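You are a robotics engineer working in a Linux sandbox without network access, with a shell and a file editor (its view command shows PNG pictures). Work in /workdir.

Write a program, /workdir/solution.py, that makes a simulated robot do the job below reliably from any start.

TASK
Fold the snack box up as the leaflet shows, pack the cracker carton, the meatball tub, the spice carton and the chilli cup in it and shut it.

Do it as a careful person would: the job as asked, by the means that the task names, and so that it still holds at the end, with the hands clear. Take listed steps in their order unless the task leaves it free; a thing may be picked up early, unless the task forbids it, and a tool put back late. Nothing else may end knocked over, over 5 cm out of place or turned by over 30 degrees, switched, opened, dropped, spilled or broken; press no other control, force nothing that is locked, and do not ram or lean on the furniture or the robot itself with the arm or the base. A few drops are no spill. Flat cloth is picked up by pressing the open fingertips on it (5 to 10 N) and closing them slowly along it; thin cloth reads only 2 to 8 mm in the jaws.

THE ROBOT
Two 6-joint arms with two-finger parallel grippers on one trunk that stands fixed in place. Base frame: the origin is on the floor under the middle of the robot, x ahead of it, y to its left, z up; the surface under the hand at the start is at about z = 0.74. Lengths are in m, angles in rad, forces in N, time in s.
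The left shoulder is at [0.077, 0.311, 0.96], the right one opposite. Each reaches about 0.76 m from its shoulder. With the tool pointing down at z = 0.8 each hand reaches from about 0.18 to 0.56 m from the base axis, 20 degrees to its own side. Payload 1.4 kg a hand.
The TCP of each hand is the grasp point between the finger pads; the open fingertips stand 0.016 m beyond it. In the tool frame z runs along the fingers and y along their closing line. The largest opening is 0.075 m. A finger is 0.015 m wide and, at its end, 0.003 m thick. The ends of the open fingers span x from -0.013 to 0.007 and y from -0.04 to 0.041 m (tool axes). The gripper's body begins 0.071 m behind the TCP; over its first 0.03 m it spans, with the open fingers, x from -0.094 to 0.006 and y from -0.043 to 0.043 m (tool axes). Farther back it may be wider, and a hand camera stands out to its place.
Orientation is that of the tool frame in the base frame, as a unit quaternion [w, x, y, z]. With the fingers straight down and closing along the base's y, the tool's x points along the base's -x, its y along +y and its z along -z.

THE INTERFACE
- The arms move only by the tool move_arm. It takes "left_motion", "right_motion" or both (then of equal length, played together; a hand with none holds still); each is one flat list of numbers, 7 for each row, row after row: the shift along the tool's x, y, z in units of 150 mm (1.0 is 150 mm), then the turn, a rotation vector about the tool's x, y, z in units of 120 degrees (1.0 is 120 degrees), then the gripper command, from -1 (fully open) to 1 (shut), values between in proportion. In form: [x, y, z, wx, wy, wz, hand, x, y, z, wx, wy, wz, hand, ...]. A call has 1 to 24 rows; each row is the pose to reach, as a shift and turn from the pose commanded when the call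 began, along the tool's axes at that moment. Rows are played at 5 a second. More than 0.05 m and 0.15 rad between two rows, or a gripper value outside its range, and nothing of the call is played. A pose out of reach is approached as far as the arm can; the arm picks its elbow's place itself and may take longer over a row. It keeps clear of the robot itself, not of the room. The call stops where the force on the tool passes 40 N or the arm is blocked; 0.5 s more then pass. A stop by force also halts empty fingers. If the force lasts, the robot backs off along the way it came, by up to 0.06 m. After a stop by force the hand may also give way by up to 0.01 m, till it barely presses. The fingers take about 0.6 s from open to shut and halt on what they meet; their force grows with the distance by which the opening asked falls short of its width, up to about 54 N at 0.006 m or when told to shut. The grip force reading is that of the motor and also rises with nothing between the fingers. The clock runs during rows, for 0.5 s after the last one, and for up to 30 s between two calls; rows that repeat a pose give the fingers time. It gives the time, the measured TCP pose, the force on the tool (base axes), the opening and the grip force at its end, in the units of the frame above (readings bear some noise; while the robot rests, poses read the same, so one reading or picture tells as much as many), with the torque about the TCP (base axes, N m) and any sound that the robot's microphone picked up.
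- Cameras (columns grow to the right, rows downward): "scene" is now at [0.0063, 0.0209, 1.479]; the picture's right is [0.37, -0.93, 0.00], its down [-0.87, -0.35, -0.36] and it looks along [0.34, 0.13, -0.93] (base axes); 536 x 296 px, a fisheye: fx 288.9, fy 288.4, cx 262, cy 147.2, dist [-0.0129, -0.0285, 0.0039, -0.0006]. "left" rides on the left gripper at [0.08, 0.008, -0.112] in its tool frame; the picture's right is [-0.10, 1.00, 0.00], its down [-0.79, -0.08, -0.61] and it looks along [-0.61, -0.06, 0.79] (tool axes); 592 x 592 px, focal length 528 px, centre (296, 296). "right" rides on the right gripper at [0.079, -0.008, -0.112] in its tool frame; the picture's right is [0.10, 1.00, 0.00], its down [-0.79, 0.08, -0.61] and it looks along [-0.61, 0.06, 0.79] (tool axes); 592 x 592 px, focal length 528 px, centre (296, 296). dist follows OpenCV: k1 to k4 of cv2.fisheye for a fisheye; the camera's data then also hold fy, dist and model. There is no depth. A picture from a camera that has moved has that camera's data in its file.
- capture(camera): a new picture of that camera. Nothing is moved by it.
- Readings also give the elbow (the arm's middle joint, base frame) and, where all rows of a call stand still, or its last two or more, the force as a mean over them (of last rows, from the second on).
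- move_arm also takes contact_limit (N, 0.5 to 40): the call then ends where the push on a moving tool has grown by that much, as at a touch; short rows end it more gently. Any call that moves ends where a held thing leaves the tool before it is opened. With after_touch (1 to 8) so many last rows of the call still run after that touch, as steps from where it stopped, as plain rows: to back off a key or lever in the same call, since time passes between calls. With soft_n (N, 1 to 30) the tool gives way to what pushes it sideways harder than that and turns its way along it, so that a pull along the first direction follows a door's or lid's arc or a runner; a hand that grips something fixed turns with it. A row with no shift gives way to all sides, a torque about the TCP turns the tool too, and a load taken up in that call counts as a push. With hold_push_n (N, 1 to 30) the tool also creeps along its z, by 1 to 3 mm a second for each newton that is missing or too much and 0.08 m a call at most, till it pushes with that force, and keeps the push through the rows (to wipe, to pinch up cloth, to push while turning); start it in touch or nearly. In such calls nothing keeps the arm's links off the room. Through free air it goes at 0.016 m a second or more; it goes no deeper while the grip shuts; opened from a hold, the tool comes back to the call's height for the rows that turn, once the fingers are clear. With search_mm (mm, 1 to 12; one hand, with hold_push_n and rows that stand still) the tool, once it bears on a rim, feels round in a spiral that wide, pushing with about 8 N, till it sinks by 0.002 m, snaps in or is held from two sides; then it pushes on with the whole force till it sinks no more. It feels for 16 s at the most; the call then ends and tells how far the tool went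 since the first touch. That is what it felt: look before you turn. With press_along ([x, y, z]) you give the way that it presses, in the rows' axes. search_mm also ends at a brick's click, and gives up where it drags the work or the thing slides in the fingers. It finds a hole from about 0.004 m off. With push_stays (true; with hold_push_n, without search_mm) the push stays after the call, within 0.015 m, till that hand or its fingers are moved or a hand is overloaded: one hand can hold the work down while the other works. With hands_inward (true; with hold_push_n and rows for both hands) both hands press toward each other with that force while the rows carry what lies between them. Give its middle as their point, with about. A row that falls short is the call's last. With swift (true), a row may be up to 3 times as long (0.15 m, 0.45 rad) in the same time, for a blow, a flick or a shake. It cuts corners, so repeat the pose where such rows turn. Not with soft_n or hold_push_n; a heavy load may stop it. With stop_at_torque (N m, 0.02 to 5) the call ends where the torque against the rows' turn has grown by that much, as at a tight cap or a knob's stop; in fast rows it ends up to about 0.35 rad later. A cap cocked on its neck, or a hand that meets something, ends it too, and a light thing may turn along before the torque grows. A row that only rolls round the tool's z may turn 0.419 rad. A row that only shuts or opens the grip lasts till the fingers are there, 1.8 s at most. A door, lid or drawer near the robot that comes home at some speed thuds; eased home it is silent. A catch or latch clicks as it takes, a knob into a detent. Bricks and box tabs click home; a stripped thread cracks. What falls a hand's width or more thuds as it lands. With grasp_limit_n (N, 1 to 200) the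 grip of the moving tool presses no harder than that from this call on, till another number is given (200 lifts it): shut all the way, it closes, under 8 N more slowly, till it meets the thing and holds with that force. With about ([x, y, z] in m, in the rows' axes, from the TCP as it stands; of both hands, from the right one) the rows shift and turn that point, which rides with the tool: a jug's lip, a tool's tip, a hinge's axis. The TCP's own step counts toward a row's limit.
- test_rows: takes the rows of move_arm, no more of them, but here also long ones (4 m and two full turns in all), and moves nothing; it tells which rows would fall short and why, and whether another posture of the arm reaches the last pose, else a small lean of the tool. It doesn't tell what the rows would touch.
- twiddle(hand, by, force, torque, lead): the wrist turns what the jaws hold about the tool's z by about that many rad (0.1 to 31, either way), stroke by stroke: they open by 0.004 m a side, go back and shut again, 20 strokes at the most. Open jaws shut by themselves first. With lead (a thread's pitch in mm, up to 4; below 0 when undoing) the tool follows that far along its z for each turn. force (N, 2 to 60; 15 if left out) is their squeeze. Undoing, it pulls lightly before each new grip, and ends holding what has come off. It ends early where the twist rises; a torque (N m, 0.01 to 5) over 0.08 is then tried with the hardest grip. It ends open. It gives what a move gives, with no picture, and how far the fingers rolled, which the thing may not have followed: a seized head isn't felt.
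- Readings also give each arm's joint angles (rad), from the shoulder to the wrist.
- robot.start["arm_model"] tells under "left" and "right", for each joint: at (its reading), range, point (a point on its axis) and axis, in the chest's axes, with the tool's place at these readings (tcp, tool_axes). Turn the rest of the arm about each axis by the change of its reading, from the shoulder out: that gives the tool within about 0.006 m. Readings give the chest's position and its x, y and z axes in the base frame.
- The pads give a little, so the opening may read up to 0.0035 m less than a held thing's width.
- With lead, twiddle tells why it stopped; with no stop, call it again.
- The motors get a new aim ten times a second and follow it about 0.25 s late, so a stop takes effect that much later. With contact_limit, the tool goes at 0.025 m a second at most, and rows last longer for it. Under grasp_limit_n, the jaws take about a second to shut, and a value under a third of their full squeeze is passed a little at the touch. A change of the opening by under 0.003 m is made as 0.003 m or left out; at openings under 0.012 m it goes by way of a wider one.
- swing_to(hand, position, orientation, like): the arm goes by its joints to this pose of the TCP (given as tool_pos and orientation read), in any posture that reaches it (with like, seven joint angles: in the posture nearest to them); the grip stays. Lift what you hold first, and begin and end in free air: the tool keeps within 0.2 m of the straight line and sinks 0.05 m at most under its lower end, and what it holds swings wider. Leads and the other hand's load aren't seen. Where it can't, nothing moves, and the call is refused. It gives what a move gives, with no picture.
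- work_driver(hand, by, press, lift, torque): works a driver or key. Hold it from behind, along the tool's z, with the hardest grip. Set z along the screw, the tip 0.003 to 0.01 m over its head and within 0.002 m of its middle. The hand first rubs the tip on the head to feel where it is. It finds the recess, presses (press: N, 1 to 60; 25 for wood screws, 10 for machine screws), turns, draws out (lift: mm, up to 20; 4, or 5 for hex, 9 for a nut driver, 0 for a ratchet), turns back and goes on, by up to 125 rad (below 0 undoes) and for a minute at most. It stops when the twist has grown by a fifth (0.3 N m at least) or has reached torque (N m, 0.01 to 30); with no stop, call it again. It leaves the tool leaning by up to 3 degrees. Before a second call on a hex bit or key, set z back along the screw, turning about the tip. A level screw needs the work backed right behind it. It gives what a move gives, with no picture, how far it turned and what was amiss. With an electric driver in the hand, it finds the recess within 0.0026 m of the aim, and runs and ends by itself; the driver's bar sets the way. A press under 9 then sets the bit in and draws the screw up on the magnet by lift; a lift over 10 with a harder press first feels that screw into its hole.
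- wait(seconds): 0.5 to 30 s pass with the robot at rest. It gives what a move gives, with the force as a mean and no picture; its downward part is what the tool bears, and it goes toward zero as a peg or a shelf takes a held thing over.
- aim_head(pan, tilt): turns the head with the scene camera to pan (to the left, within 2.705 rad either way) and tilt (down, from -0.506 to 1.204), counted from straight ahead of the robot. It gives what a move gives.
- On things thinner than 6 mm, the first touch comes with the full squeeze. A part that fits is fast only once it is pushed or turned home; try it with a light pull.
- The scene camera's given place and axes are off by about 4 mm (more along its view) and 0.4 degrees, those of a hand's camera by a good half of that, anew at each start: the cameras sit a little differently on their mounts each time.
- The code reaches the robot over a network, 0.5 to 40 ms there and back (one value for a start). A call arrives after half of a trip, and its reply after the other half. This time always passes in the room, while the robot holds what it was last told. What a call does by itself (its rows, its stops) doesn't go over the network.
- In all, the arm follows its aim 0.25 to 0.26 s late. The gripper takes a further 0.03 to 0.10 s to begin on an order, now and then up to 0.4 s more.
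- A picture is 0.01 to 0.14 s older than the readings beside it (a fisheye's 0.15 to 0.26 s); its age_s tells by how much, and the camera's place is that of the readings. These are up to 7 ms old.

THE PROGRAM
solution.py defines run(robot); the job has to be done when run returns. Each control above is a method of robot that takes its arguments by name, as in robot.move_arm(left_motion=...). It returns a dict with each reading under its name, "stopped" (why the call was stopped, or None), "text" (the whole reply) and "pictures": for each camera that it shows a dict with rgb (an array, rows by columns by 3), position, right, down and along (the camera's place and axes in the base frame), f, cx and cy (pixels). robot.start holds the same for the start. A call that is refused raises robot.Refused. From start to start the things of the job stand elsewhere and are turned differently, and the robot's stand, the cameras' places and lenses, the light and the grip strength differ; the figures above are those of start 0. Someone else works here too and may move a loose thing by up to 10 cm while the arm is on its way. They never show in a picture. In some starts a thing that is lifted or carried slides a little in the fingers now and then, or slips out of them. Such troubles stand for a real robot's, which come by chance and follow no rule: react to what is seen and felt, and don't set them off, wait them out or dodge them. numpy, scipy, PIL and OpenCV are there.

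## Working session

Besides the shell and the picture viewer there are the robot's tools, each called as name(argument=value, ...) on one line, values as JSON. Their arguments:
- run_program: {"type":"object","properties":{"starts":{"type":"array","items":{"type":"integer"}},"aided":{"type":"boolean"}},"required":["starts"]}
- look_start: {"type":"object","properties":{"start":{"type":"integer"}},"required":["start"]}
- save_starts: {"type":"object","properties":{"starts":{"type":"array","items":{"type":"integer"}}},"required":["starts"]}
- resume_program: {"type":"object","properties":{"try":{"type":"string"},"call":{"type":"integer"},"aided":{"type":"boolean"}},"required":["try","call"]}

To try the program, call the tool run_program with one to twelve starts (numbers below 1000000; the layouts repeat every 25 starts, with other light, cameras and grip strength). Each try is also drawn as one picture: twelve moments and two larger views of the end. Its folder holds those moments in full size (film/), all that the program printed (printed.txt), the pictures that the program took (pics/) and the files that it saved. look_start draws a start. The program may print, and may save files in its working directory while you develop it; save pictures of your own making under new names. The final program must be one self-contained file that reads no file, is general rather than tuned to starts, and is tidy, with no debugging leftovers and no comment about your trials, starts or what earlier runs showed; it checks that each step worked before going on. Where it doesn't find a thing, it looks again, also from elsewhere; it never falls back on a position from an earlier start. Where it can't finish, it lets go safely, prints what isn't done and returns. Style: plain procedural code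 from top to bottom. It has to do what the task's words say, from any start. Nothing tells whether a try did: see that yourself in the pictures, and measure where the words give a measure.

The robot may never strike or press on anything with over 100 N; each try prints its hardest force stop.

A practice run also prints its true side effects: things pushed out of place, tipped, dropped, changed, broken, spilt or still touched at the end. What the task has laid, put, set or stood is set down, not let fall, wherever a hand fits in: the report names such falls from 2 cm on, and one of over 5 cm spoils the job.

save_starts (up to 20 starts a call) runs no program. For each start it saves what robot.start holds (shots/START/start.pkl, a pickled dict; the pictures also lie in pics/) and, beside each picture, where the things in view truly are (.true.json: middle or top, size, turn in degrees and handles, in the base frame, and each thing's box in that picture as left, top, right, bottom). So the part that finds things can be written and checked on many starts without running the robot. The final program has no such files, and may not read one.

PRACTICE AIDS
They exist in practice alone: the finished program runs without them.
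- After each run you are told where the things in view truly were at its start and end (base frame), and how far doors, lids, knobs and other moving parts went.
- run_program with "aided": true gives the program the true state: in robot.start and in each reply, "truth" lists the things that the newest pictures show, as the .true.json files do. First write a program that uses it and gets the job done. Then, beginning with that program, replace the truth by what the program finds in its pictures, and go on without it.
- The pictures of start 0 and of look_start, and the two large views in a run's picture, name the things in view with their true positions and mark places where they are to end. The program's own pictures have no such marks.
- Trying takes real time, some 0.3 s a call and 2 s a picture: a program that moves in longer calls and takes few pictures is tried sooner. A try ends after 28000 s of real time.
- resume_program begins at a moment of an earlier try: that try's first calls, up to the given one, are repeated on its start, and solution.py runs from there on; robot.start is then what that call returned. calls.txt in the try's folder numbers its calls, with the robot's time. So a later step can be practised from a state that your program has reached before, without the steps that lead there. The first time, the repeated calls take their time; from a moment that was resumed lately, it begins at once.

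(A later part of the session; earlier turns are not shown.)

```bash
cd /workdir && cat solution.py | head && cat exp2/grip.py && cat src/i_pack.py && ls tmp/mode; cat tools/build.sh
```

```text
import sys; sys.path.insert(0,'/workdir/exp2')
from grip import run
import dev,os
from dev import *
MODES=[(44,7.5),(3.5,200),(44,10),(3,7.5),(44,7.5),(3.5,200),(3.5,14),(3,7.5)]
def body():
    for k in range(99):
        try: os.mkdir('/workdir/tmp/mode/%d'%k); break
        except OSError: pass
    sq,limit=MODES[k%len(MODES)]; print('mode',k,sq,limit)
    g=dev; rng=np.random.default_rng(k)
    g.survey(); g.learn_hands(6); g.find_goods()
    for block in range(4):
        name='cracker carton'
        g.locate(name)
        pick, put, packed = plan_transfer(name)
        span, place, closing = pick["width"], S["goods"][name], pick["axes"][:, 1]
        wide=min(OPEN, span + 18)
        set_jaws("left", wide)
        swing("left", moved(backed(pick, 50), 12 * Z, width=wide), rest=3)
        seen = g.sight(snap("left"), name, place, 20, 0.4)
        if seen is None: continue
        pick["tip"] += closing * (closing[:2] @ (seen - place)[:2])
        move("left", [moved(pick, z * Z, width=wide) for z in (30, 0)], step=10, rest=1)
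        print('span',span,end=' ')
        for i in range(14):
            move("left", [dict(pick,squeeze=min(sq,span) if sq<20 else span)], rest=11, grasp_limit_n=limit)
            print('%.1f(%.0f)'%(read_width("left"),S['reply']['left_grasp_force']),end=' ')
            move("left", [dict(pick,width=min(OPEN,wide+rng.uniform(-3,3)),squeeze=0)], rest=3)
        print()
        move("left", [moved(pick, 70 * Z, width=wide)], step=14, grasp_limit_n=50)
def run(robot): dev.go(robot,body=body,cheat=False)


# ------------------------------------------------------------------ seeing the goods

# name: length, width, height, the colour that it is printed with and its place in the box
GOODS = {"cracker carton": (66, 44, 24, (165, 50, 55), (-40, -37)), "meatball tub": (56, 56, 26, (55, 55, 55), (36, -41)),
         "spice carton": (52, 36, 22, (45, 125, 85), (40, 21)), "chilli cup": (44, 44, 24, (195, 95, 70), (-38, 25))}
CREAM = (200, 196, 185)
WORKTOP = (500, 80), 400  # the middle of the area in which the head searches for the goods, and how far it reaches


def is_round(name):
    return GOODS[name][0] == GOODS[name][1]


def likeness(name, yaw, step, blur):
    """A picture of a good's top on a dark ground, the part of it that is to be compared, and the top alone."""
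    length, width, _, ink, _ = GOODS[name]
    half = int((np.hypot(length, width * (not is_round(name))) / 2 + 6) / step)
    grid = step * (np.moveaxis(np.mgrid[:4 * half + 2, :4 * half + 2, :1], 0, -1)[:, :, 0] / 2 - half - 0.25) @ rot(Z, yaw)
    u, v = 2 * abs(grid[..., 0]) / length, 2 * grid[..., 1] / width
    if is_round(name):
        beyond, writing = (np.hypot(u, v) - 1) * width / 2, np.hypot(u, v) < 0.64
        inked = np.select([abs(np.hypot(u, v) - 0.815) < 0.04, np.hypot(u, v) < 0.5], [1, 0.22])
    else:
        beyond, writing = np.maximum((u - 1) * length, (abs(v) - 1) * width) / 2, (u < 0.55) & (abs(v - 0.32) < 0.25)
        inked = np.select([writing, (u < 0.9) & (abs(v - 0.32) < 0.42), (u < 0.7) & (abs(v + 0.5) < 0.13)], [0.5, 0, 0.7], 1)
    colours = np.where(beyond[..., None] < 0, CREAM + inked[..., None] * (vec(*ink) - CREAM), 70)
    return [cv2.resize(np.float32(image), None, fx=0.5, fy=0.5, interpolation=cv2.INTER_AREA)
            for image in (cv2.GaussianBlur(colours, (0, 0), 2 * blur / step), (beyond < 2 * blur) & ~writing, beyond < -blur)]


def match_good(view, name, middle, reach, floor, yaws):
    """The place (x, y, yaw) within reach of the middle at which the view looks most like a good on this floor, and how much."""
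    top = vec(*middle[:2], TABLE + floor + GOODS[name][2])
    blur = max(1.15, 0.9 * np.linalg.norm(top - camera_pose(view)[0]) / view["lens"]["f"])
    step, results = 2 if view["camera"] == "scene" else 0.8, []
    count = int((reach + 46) / step)
    pixels = project(view, top + step * np.moveaxis(np.mgrid[-count:count + 1, -count:count + 1, :1], 0, -1)[:, :, 0])
    image, clear = cv2.GaussianBlur(sample(view["rgb"], pixels) + 3, (0, 0), 1 / step), np.float32(sample(view["clear"], pixels))

    def pattern(rgb):
        return rgb[..., 2] / cv2.GaussianBlur(rgb[..., 1] + rgb[..., 2], (0, 0), 4 * blur / step) - 0.5

    def mean(plane, weights):
        return cv2.matchTemplate(plane, weights / weights.sum(), cv2.TM_CCORR)

    seen = pattern(image)
    for yaw in yaws[:1] if is_round(name) else yaws:
        colours, compared, alone = likeness(name, yaw, step, blur)
        wanted = pattern(colours) - np.average(pattern(colours), weights=compared)
        spreads = (mean(seen**2, compared) - mean(seen, compared)**2 + 3e-4) * np.average(wanted**2, weights=compared)
        score = cv2.matchTemplate(seen, wanted * compared, cv2.TM_CCORR) / compared.sum() / np.sqrt(spreads)
        tint = np.log([mean(image[..., i], alone) / np.average(colours[..., i], weights=alone) for i in range(3)])
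        score -= np.maximum(0, np.ptp(tint, axis=0) - 0.15) + 2 * np.maximum(0, 0.85 - mean(clear, alone))
        cell = vec(*np.unravel_index(score.argmax(), score.shape))
        results.append((score.max(), *top[:2] + step * (cell + len(alone) // 2 - count), yaw))
    return vec(*max(results)[1:]), max(results)[0]


def floor_at(place):
    if (abs(to_box(vec(*place[:2], TABLE))[:2]) < (BASE_X, BASE_Y)).all():
        return CARD
    return BOARD_TOP * (cv2.pointPolygonTest(S["board"], tuple(place[:2]), False) > 0)


def sight(view, name, near, reach, least=0.57):
    """The place of a good in a hand's view, or None where it is not within reach of this place."""
    place = match_good(view, name, near, reach, floor_at(near), range(0, 360, 10))[0]
    place, score = match_good(view, name, place, 12, floor_at(place), place[2] + np.arange(-7.5, 8, 1.5))
    return place if score > least else None


def find_goods():
    """See from the head roughly where the board and the goods are."""
    park()
    view = snap("scene")
    S["board"] = find_board(view)
    S["things"]["board"] = board_points(35)
    for name in GOODS:
        if not is_packed(name):
            S["goods"][name] = match_good(view, name, *WORKTOP, BOARD_TOP, range(0, 360, 10))[0]


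def places_to_search(name):
    yield S["goods"][name]
    find_goods()
    yield S["goods"][name]
    yield S["box"]
    yield from (S["board"] + S["board"].mean(0)) / 2
    yield from np.linspace(S["box"][:2], S["board"].mean(0), 4)[1:3]


def locate(name):
    """Measure with the left hand's camera where a good is."""
    for near in places_to_search(name):
        here = read_joints("left")
        goals = outlooks("left", [vec(*near[:2], TABLE + 30)], 12, (190, 300), 0.8)
        for goal in sorted(goals, key=lambda goal: np.linalg.norm(joints_for("left", goal) - here))[:2]:
            view = snap_from("left", goal)
            place = view and sight(view, name, near, 100)
            if place is not None:
                S["goods"][name] = place
                return
        S["goods"][name] = vec(*S["board"].mean(0), 0)
    raise Trouble("the " + name + " is nowhere to be seen")


def good_points(name):
    """Points round a good's sides, in the base frame."""
    (length, width, height, _, _), place = GOODS[name], S["goods"][name]
    outline = CIRCLE if is_round(name) else np.clip(1.5 * np.vstack([CIRCLE, CIRCLE @ rot(Z, 15)]), -1, 1)
    outline = (outline * vec(length, width, 0) / 2) @ rot(Z, place[2]).T + vec(*place[:2], TABLE + floor_at(place))
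    return np.vstack([outline + level * height * Z for level in (0.4, 1)])


def is_packed(name):
    """Whether the good stands in the box, clear of where the wings and the flap go in."""
    points = to_box(good_points(name))[:, :2] if name in S["goods"] else np.inf
    return bool(np.all((points > vec(-81, -76)) & (points < vec(81, 57))))


# ------------------------------------------------------------------ packing

GRIP_HEIGHT = 9  # of the fingertips over a good's foot


def round_good(place, toward, by, width):
    """The aim that has the jaws round a good; the gripper leans toward a bearing with its camera underneath."""
    axes, height = lean(toward, by, -90), floor_at(place) + GRIP_HEIGHT + max(0, by - 30) / 2
    return aim(vec(*place[:2], TABLE + height) + 4 * axes[:, 2] * [1, 1, 0], axes, width)


def carrying(pick, put):
    """The way from over the place where a good stands to over its place in the box."""
    inward = (shoulder("left") - pick["tip"]) * [1, 1, 0]
    lifted = moved(pick, 45 * Z)
    return [lifted, dict(lifted, tip=lifted["tip"] + unit(inward) * max(0, np.linalg.norm(inward) - 470)), moved(put, 68 * Z)]


def plan_transfer(name):
    """The aims that pick the good up and put it down with the same lean, and the place that it then has."""
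    (length, width, _, _, slot), place, plans = GOODS[name], S["goods"][name], []
    target, things = from_box([*slot, 0]), [S["things"]["leaflet"], board_points(BOARD_TOP + 3)]
    things += [good_points(other) for other in GOODS if other != name]

    def margin(goal, room):
        return min(0, spare("left", goal) - 0.14, (room(joints_for("left", goal)) - 3) / 100)

    for span, turns in [(width, range(0, 360, 15))] if is_round(name) else [(width, (0, 180)), (length, (90, 270))]:
        wide, narrow = (room_around("left", min(OPEN, span + extra), things) for extra in (18, 8))
        for by in range(15, 50, 3):
            picks = [(margin(goal, wide) - abs(wrap(place[2] + turn - bearing(shoulder("left") - goal["tip"]))) / 2e4, turn, goal)
                     for turn in turns for goal in [round_good(place, place[2] + turn, by, span)]]
            puts = [(margin(goal, narrow) - abs(toward - 90) / 2e3 * (not is_round(name)) - abs(toward - 105) / 2e4, toward, goal)
                    for toward in range(90, 136 if is_round(name) else 103, 3)
                    for goal in [round_good(target, S["box"][2] + toward, by, span)]]
            (first, turn, pick), (second, toward, put) = (max(options, key=lambda option: option[0]) for options in (picks, puts))
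            way = min(margin(goal, wide) for goal in steps(moved(pick, 45 * Z), carrying(pick, put), 60, 20))
            packed = vec(*target[:2], S["box"][2] + toward - turn)
            plans.append((first + second + way - by / 2e3 - 0.02 * (span > 60), pick, put, packed))
    return max(plans, key=lambda plan: plan[0])[1:]


def set_down(goal):
    """Lower the held good to this aim and let go of it."""
    move("left", [moved(goal, 12 * Z)], step=12, persist=0)
    move("left", [moved(goal, -1.5 * Z, force=-0.7 * Z)], step=4, rest=1, persist=0)
    opened = dict(goal, tip=read_tip("left"), width=min(OPEN, goal["width"] + 8), squeeze=0)
    move("left", [opened], rest=2)
    move("left", [moved(opened, 20 * Z), moved(opened, 68 * Z)], step=14)


def transfer(name):
    """Take a good from where it was seen to its place in the box."""
    pick, put, packed = plan_transfer(name)
    span, place, closing = pick["width"], S["goods"][name], pick["axes"][:, 1]
    set_jaws("left", min(OPEN, span + 18))
    swing("left", moved(backed(pick, 50), 12 * Z, width=min(OPEN, span + 18)), rest=3)
    seen = sight(snap("left"), name, place, 20, 0.4)
    if seen is None or np.linalg.norm((seen - place) * [1, 1, not is_round(name)]) > 10:
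        raise Trouble("the " + name + " is not where it was")
    pick["tip"] += closing * (closing[:2] @ (seen - place)[:2])
    move("left", [moved(pick, z * Z, width=min(OPEN, span + 18)) for z in (30, 0)], step=10, rest=1)
    pick, put = (dict(goal, squeeze=span) for goal in (pick, put))
    move("left", [pick], rest=9, grasp_limit_n=7.5)
    if not -5 < read_width("left") - span < 3:
        raise Trouble("the jaws did not close on the " + name)
    try:
        move("left", carrying(pick, put), step=20, rest=2, persist=0)
        if read_width("left") < span - 6:
            raise Trouble("the " + name + " slipped out")
        if not box_in_place():
            raise Trouble("the box is not where it was")
    except Trouble:
        if read_width("left") > span - 6:
            move("left", carrying(pick, put)[1::-1], step=20, persist=0)
            set_down(pick)
        raise
    set_down(put)
    S["goods"][name] = packed
0
1
2
3
4
5
6
7
#!/bin/bash
cat /workdir/src/*.py > /workdir/${1:-solution.py}; python3 -m pyflakes /workdir/${1:-solution.py} 2>/dev/null; python3 -m py_compile /workdir/${1:-solution.py}; wc -l /workdir/${1:-solution.py}
```

```bash
cd /workdir && rm -rf tmp/mode/* && sed -i 's/^MODES=.*/MODES=[(44,10)]/' exp2/grip.py && cat solution.py && grep -v "cal \|survey\|sight\|END" runs/12[23]_*/log.txt | cut -c1-260 | head -70
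```

```text
import sys; sys.path.insert(0,'/workdir/exp2')
from grip import run
runs/122_start1017/log.txt:span 44 42.5(8) 5.0s 42.8(6) 5.0s 43.2(3) 5.0s 41.0(7) 5.0s 41.0(6) 5.0s 41.5(3) 5.0s 41.0(7) 5.0s 41.0(6) 4.9s 41.0(6) 4.9s 41.0(6) 4.9s 41.0(6) 5.0s 41.5(3) 4.9s 40.8(7) 5.0s 41.5(3) 5.0s 40.5(6) 4.9s 40.0(7) 5.0s 
runs/122_start1017/log.txt:span 56 55.0(4) 5.0s 54.8(6) 5.0s 54.8(7) 4.9s 54.8(6) 4.9s 54.8(7) 4.9s 54.8(6) 4.9s 54.8(6) 5.0s 54.8(6) 5.0s 54.8(6) 5.0s 54.8(6) 4.9s 54.8(6) 4.9s 54.8(6) 4.9s 54.8(6) 5.0s 54.8(6) 5.0s 54.8(6) 5.0s 54.8(7) 5.0s 
runs/122_start1017/log.txt:span 44 40.5(4) 4.9s 39.8(9) 5.0s 39.8(8) 4.9s 39.8(8) 4.9s 40.5(4) 5.0s 39.8(8) 4.9s 40.5(4) 5.0s 39.8(10) 5.0s 40.5(4) 5.0s 40.0(7) 5.0s 39.8(9) 4.9s 39.8(9) 4.9s 39.8(9) 4.9s 39.8(9) 5.0s 39.8(9) 5.0s 39.8(9) 4.9s 
runs/122_start1017/log.txt:span 56 54.8(6) 5.0s 54.8(10) 5.0s 54.8(6) 5.0s 54.8(6) 5.0s 54.8(7) 4.9s 54.8(6) 4.9s 54.5(8) 4.9s 54.8(6) 4.9s 54.8(6) 5.0s 54.8(6) 5.0s 54.8(7) 5.0s 54.8(6) 5.0s 54.8(10) 5.0s 54.8(6) 4.9s 54.8(6) 4.9s 54.8(6) 5.0s 
runs/122_start62/log.txt:span 44 43.4(3) 4.9s 40.3(5) 5.0s 40.9(3) 5.0s 40.6(4) 5.0s 39.8(8) 5.0s 40.6(3) 4.9s 40.3(4) 5.0s 39.8(8) 5.0s 40.6(4) 5.0s 
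runs/122_start62/log.txt:  >> 64  heard: crack
runs/122_start62/log.txt:38.6(6) 5.0s 38.4(6) 4.9s 38.6(2) 4.9s 38.1(7) 5.0s 38.1(6) 5.0s 38.1(6) 5.0s 38.9(3) 5.0s 
runs/122_start62/log.txt:span 56 55.2(7) 5.0s 55.2(7) 5.0s 55.2(8) 4.9s 55.2(7) 5.0s 55.2(7) 5.0s 55.2(7) 5.0s 55.2(7) 4.9s 55.2(7) 5.0s 54.9(6) 5.0s 54.9(7) 5.0s 54.9(7) 5.0s 54.9(7) 5.0s 54.9(8) 5.0s 54.9(7) 4.9s 54.9(7) 4.9s 54.9(7) 5.0s 
runs/122_start62/log.txt:span 44 38.6(4) 4.9s 38.4(5) 5.0s 38.4(5) 5.0s 38.4(6) 5.0s 38.4(5) 5.0s 38.4(5) 4.9s 38.4(5) 4.9s 37.5(7) 5.0s 37.8(6) 5.0s 37.2(6) 5.0s 37.0(6) 4.9s 36.7(7) 5.0s 36.4(7) 5.0s 36.1(9) 5.0s 36.1(10) 5.0s 36.4(7) 5.0s 
runs/122_start62/log.txt:span 56 55.2(6) 5.0s 55.2(7) 4.9s 54.9(11) 5.0s 54.9(9) 5.0s 54.9(7) 5.0s 54.9(7) 4.9s 54.9(7) 4.9s 54.9(7) 5.0s 54.9(7) 5.0s 54.6(6) 5.0s 54.9(6) 5.0s 54.6(9) 6.7s 54.6(6) 5.0s 54.6(7) 5.0s 54.6(7) 5.0s 54.6(7) 5.0s 
runs/123_start1014/log.txt:mode 2 44 10
runs/123_start1014/log.txt:span 44 42.3(10) 42.6(8) 42.2(10) 42.3(9) 42.6(7) 42.0(12) 42.1(12) 42.5(8) 42.3(9) 42.6(8) 42.3(8) 42.6(6) 42.3(9) 42.3(9) 
runs/123_start1014/log.txt:span 44 42.6(7) 42.3(8) 42.3(10) 42.3(9) 42.6(7) 42.3(9) 42.7(7) 42.2(10) 42.3(9) 42.3(9) 42.2(10) 42.3(10) 42.5(9) 42.2(9) 
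runs/123_start1014/log.txt:span 44 42.5(8) 42.3(9) 42.6(7) 42.3(10) 42.3(9) 42.6(7) 42.3(9) 42.6(7) 42.2(10) 42.3(9) 42.6(8) 42.3(9) 42.2(10) 42.3(9) 
runs/123_start1014/log.txt:span 44 42.5(8) 42.2(11) 42.5(8) 42.3(10) 42.2(10) 42.5(8) 42.2(10) 42.3(10) 42.6(7) 42.7(6) 42.3(8) 42.3(9) 42.1(11) 42.3(10) 
runs/123_start1016/log.txt:mode 6 3.5 14
runs/123_start1016/log.txt:span 44 42.2(13) 42.3(12) 42.6(9) 42.6(8) 42.5(9) 42.5(9) 42.3(12) 42.3(10) 42.5(10) 42.3(11) 42.2(12) 42.2(13) 42.5(9) 42.2(11) 
runs/123_start1016/log.txt:span 44 42.1(13) 42.5(9) 42.3(11) 42.2(12) 42.3(11) 42.5(9) 42.5(9) 42.3(12) 42.2(13) 42.3(10) 42.2(12) 42.3(11) 42.2(12) 42.2(13) 
runs/123_start1016/log.txt:span 44 42.2(13) 42.3(11) 42.5(10) 42.3(12) 42.5(10) 42.5(9) 42.5(9) 42.1(13) 42.2(13) 42.2(12) 42.5(10) 42.5(9) 42.6(9) 42.3(10) 
runs/123_start1016/log.txt:span 44 42.2(13) 42.2(13) 42.6(8) 42.3(11) 42.5(10) 42.3(11) 42.3(11) 42.3(11) 42.5(9) 42.5(9) 42.3(10) 42.3(11) 42.5(10) 42.3(12) 
runs/123_start1017/log.txt:mode 1 3.5 200
runs/123_start1017/log.txt:span 44 41.8(12) 41.8(12) 42.0(8) 42.0(10) 41.8(12) 41.8(12) 42.3(8) 42.0(10) 41.5(12) 42.0(8) 42.0(10) 42.0(10) 42.0(10) 
runs/123_start1017/log.txt:  >> 74  heard: crack
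runs/123_start1017/log.txt:
runs/123_start1017/log.txt:  >> 74  stopped in row 5 (left hand): the held thing left the tool; the commanded pose is now the measured one
runs/123_start1017/log.txt:40.3(0) 
runs/123_start1017/log.txt:span 66 63.5(8) 64.0(7) 63.5(10) 63.8(8) 63.5(6) 63.5(6) 63.5(5) 63.3(7) 63.5(6) 63.3(7) 63.3(7) 63.3(7) 63.3(7) 63.3(7) 
runs/123_start1017/log.txt:span 66 63.5(6) 63.5(6) 63.3(6) 63.3(6) 63.5(6) 63.3(6) 63.3(6) 63.3(6) 63.3(6) 63.5(6) 63.3(6) 63.3(7) 63.5(6) 63.3(7) 
runs/123_start1017/log.txt:span 66 63.3(6) 63.3(6) 63.5(6) 63.3(7) 63.3(6) 63.3(6) 63.3(7) 63.5(6) 63.3(7) 63.3(6) 63.3(6) 63.5(6) 63.3(6) 63.5(5) 
runs/123_start1021/log.txt:mode 7 3 7.5
runs/123_start1021/log.txt:span 44 42.5(10) 42.5(10) 42.5(9) 42.5(7) 42.9(7) 42.9(6) 42.9(6) 42.5(9) 42.5(10) 42.5(7) 
runs/123_start1021/log.txt:  >> 65  stopped in row 11 (left hand): the held thing left the tool; the commanded pose is now the measured one
runs/123_start1021/log.txt:41.7(6) 41.3(10) 
runs/123_start1021/log.txt:  >> 72  heard: crack
runs/123_start1021/log.txt:
runs/123_start1021/log.txt:  >> 72  stopped in row 9 (left hand): the held thing left the tool; the commanded pose is now the measured one
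runs/123_start1021/log.txt:41.3(0) 42.5(0) 
runs/123_start1021/log.txt:span 44 42.5(0) 42.5(0) 40.6(0) 42.5(0) 42.5(0) 41.7(0) 42.5(0) 41.7(0) 40.6(0) 40.6(0) 40.6(0) 41.7(0) 42.5(0) 42.5(0) 
runs/123_start1021/log.txt:span 44 40.2(0) 40.2(0) 41.3(0) 41.3(0) 40.2(0) 41.7(0) 41.7(0) 41.7(0) 41.7(0) 40.6(0) 42.5(0) 40.2(0) 41.0(0) 40.2(0) 
runs/123_start1021/log.txt:span 44 40.6(0) 42.5(0) 41.7(0) 40.6(0) 41.7(0) 41.7(0) 40.6(0) 42.5(0) 41.3(0) 40.6(0) 40.6(0) 40.6(0) 42.5(0) 42.5(0) 
runs/123_start1022/log.txt:mode 3 3 7.5
runs/123_start1022/log.txt:span 44 42.2(10) 42.4(9) 42.6(6) 
runs/123_start1022/log.txt:  >> 56  heard: crack
runs/123_start1022/log.txt:
runs/123_start1022/log.txt:  >> 56  stopped in row 11 (left hand): the held thing left the tool; the commanded pose is now the measured one
runs/123_start1022/log.txt:40.7(0) 40.7(0) 40.7(0) 40.7(0) 40.7(0) 41.6(0) 42.8(0) 40.7(0) 42.8(0) 42.8(0) 41.0(0) 
runs/123_start1022/log.txt:span 66 64.0(8) 64.2(7) 64.2(7) 63.6(11) 63.8(8) 64.2(7) 63.6(10) 63.6(10) 64.0(8) 64.0(8) 
runs/123_start1022/log.txt:  >> 112  stopped in row 8 (left hand): the held thing left the tool; the commanded pose is now the measured one
runs/123_start1022/log.txt:63.1(0) 63.1(0) 61.9(0) 63.3(0) 
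runs/123_start1022/log.txt:span 66 63.1(0) 61.9(0) 63.1(0) 61.9(0) 63.1(0) 63.1(0) 63.3(0) 63.3(0) 63.1(0) 61.9(0) 63.1(0) 63.1(0) 63.1(0) 63.3(0) 
runs/123_start1022/log.txt:span 66 63.1(0) 63.1(0) 61.9(0) 61.9(0) 63.1(0) 63.1(0) 63.1(0) 61.9(0) 64.0(0) 63.1(0) 63.1(0) 61.9(0) 64.0(0) 61.9(0) 
runs/123_start1024/log.txt:mode 4 44 7.5
runs/123_start1024/log.txt:span 44 42.4(10) 42.6(8) 42.5(9) 42.6(7) 42.6(6) 42.8(5) 42.8(6) 42.3(10) 42.6(8) 42.3(10) 42.6(8) 42.3(10) 42.6(7) 42.4(9) 
runs/123_start1024/log.txt:span 44 42.5(7) 42.3(9) 42.3(9) 42.3(9) 42.3(9) 42.1(8) 42.1(9) 42.3(7) 42.1(9) 42.3(8) 42.4(6) 42.3(7) 42.1(9) 42.0(8) 
runs/123_start1024/log.txt:span 44 42.3(7) 42.0(10) 42.0(9) 42.0(9) 42.3(7) 42.1(8) 42.0(9) 42.3(8) 42.0(10) 42.0(9) 42.3(7) 42.3(6) 41.9(10) 41.9(10) 
runs/123_start1024/log.txt:span 44 41.9(10) 42.3(7) 42.0(9) 41.9(10) 42.1(7) 42.3(6) 42.4(6) 42.0(8) 41.9(9) 42.1(8) 42.4(6) 42.0(9) 42.3(7) 41.9(10) 
runs/123_start55/log.txt:mode 0 44 7.5
runs/123_start55/log.txt:span 44 42.5(8) 42.7(7) 42.0(11) 42.3(7) 42.2(9) 42.2(10) 42.2(9) 42.3(8) 42.5(6) 42.2(8) 42.2(9) 
runs/123_start55/log.txt:  >> 73  heard: crack
runs/123_start55/log.txt:36.7(16) 37.6(6) 36.9(10) 
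runs/123_start55/log.txt:span 44 37.6(5) 37.6(6) 37.6(5) 37.6(6) 37.1(10) 37.2(8) 36.6(8) 36.7(6) 36.7(6) 36.6(9) 36.7(7) 36.7(7) 36.4(9) 36.4(9) 
runs/123_start55/log.txt:span 44 36.6(9) 36.4(6) 36.0(7) 36.0(6) 35.7(10) 35.7(7) 35.4(8) 35.5(6) 35.2(10) 35.2(7) 35.0(9) 35.2(7) 35.4(7) 34.8(10) 
runs/123_start62/log.txt:mode 5 3.5 200
runs/123_start62/log.txt:span 44 
runs/123_start62/log.txt:  >> 46  heard: crack
runs/123_start62/log.txt:
runs/123_start62/log.txt:  >> 46  stopped in row 4 (left hand): the held thing left the tool; the commanded pose is now the measured one
runs/123_start62/log.txt:40.3(0) 40.3(0) 40.3(0) 40.3(0) 40.3(0) 40.3(0) 40.3(0) 40.3(0) 40.3(0) 40.3(0) 40.3(0) 40.3(0) 40.3(0) 40.3(0) 
runs/123_start62/log.txt:span 44 40.3(0) 40.3(0) 40.3(0) 40.3(0) 40.3(0) 40.3(0) 40.3(0) 40.3(0) 40.3(0) 40.3(0) 40.3(0) 40.3(0) 40.3(0) 40.3(0) 
runs/123_start62/log.txt:span 44 40.3(0) 40.3(0) 40.3(0) 40.3(0) 40.3(0) 40.3(0) 40.3(0) 40.3(0) 40.3(0) 40.3(0) 40.3(0) 40.3(0) 40.3(0) 40.3(0) 
```

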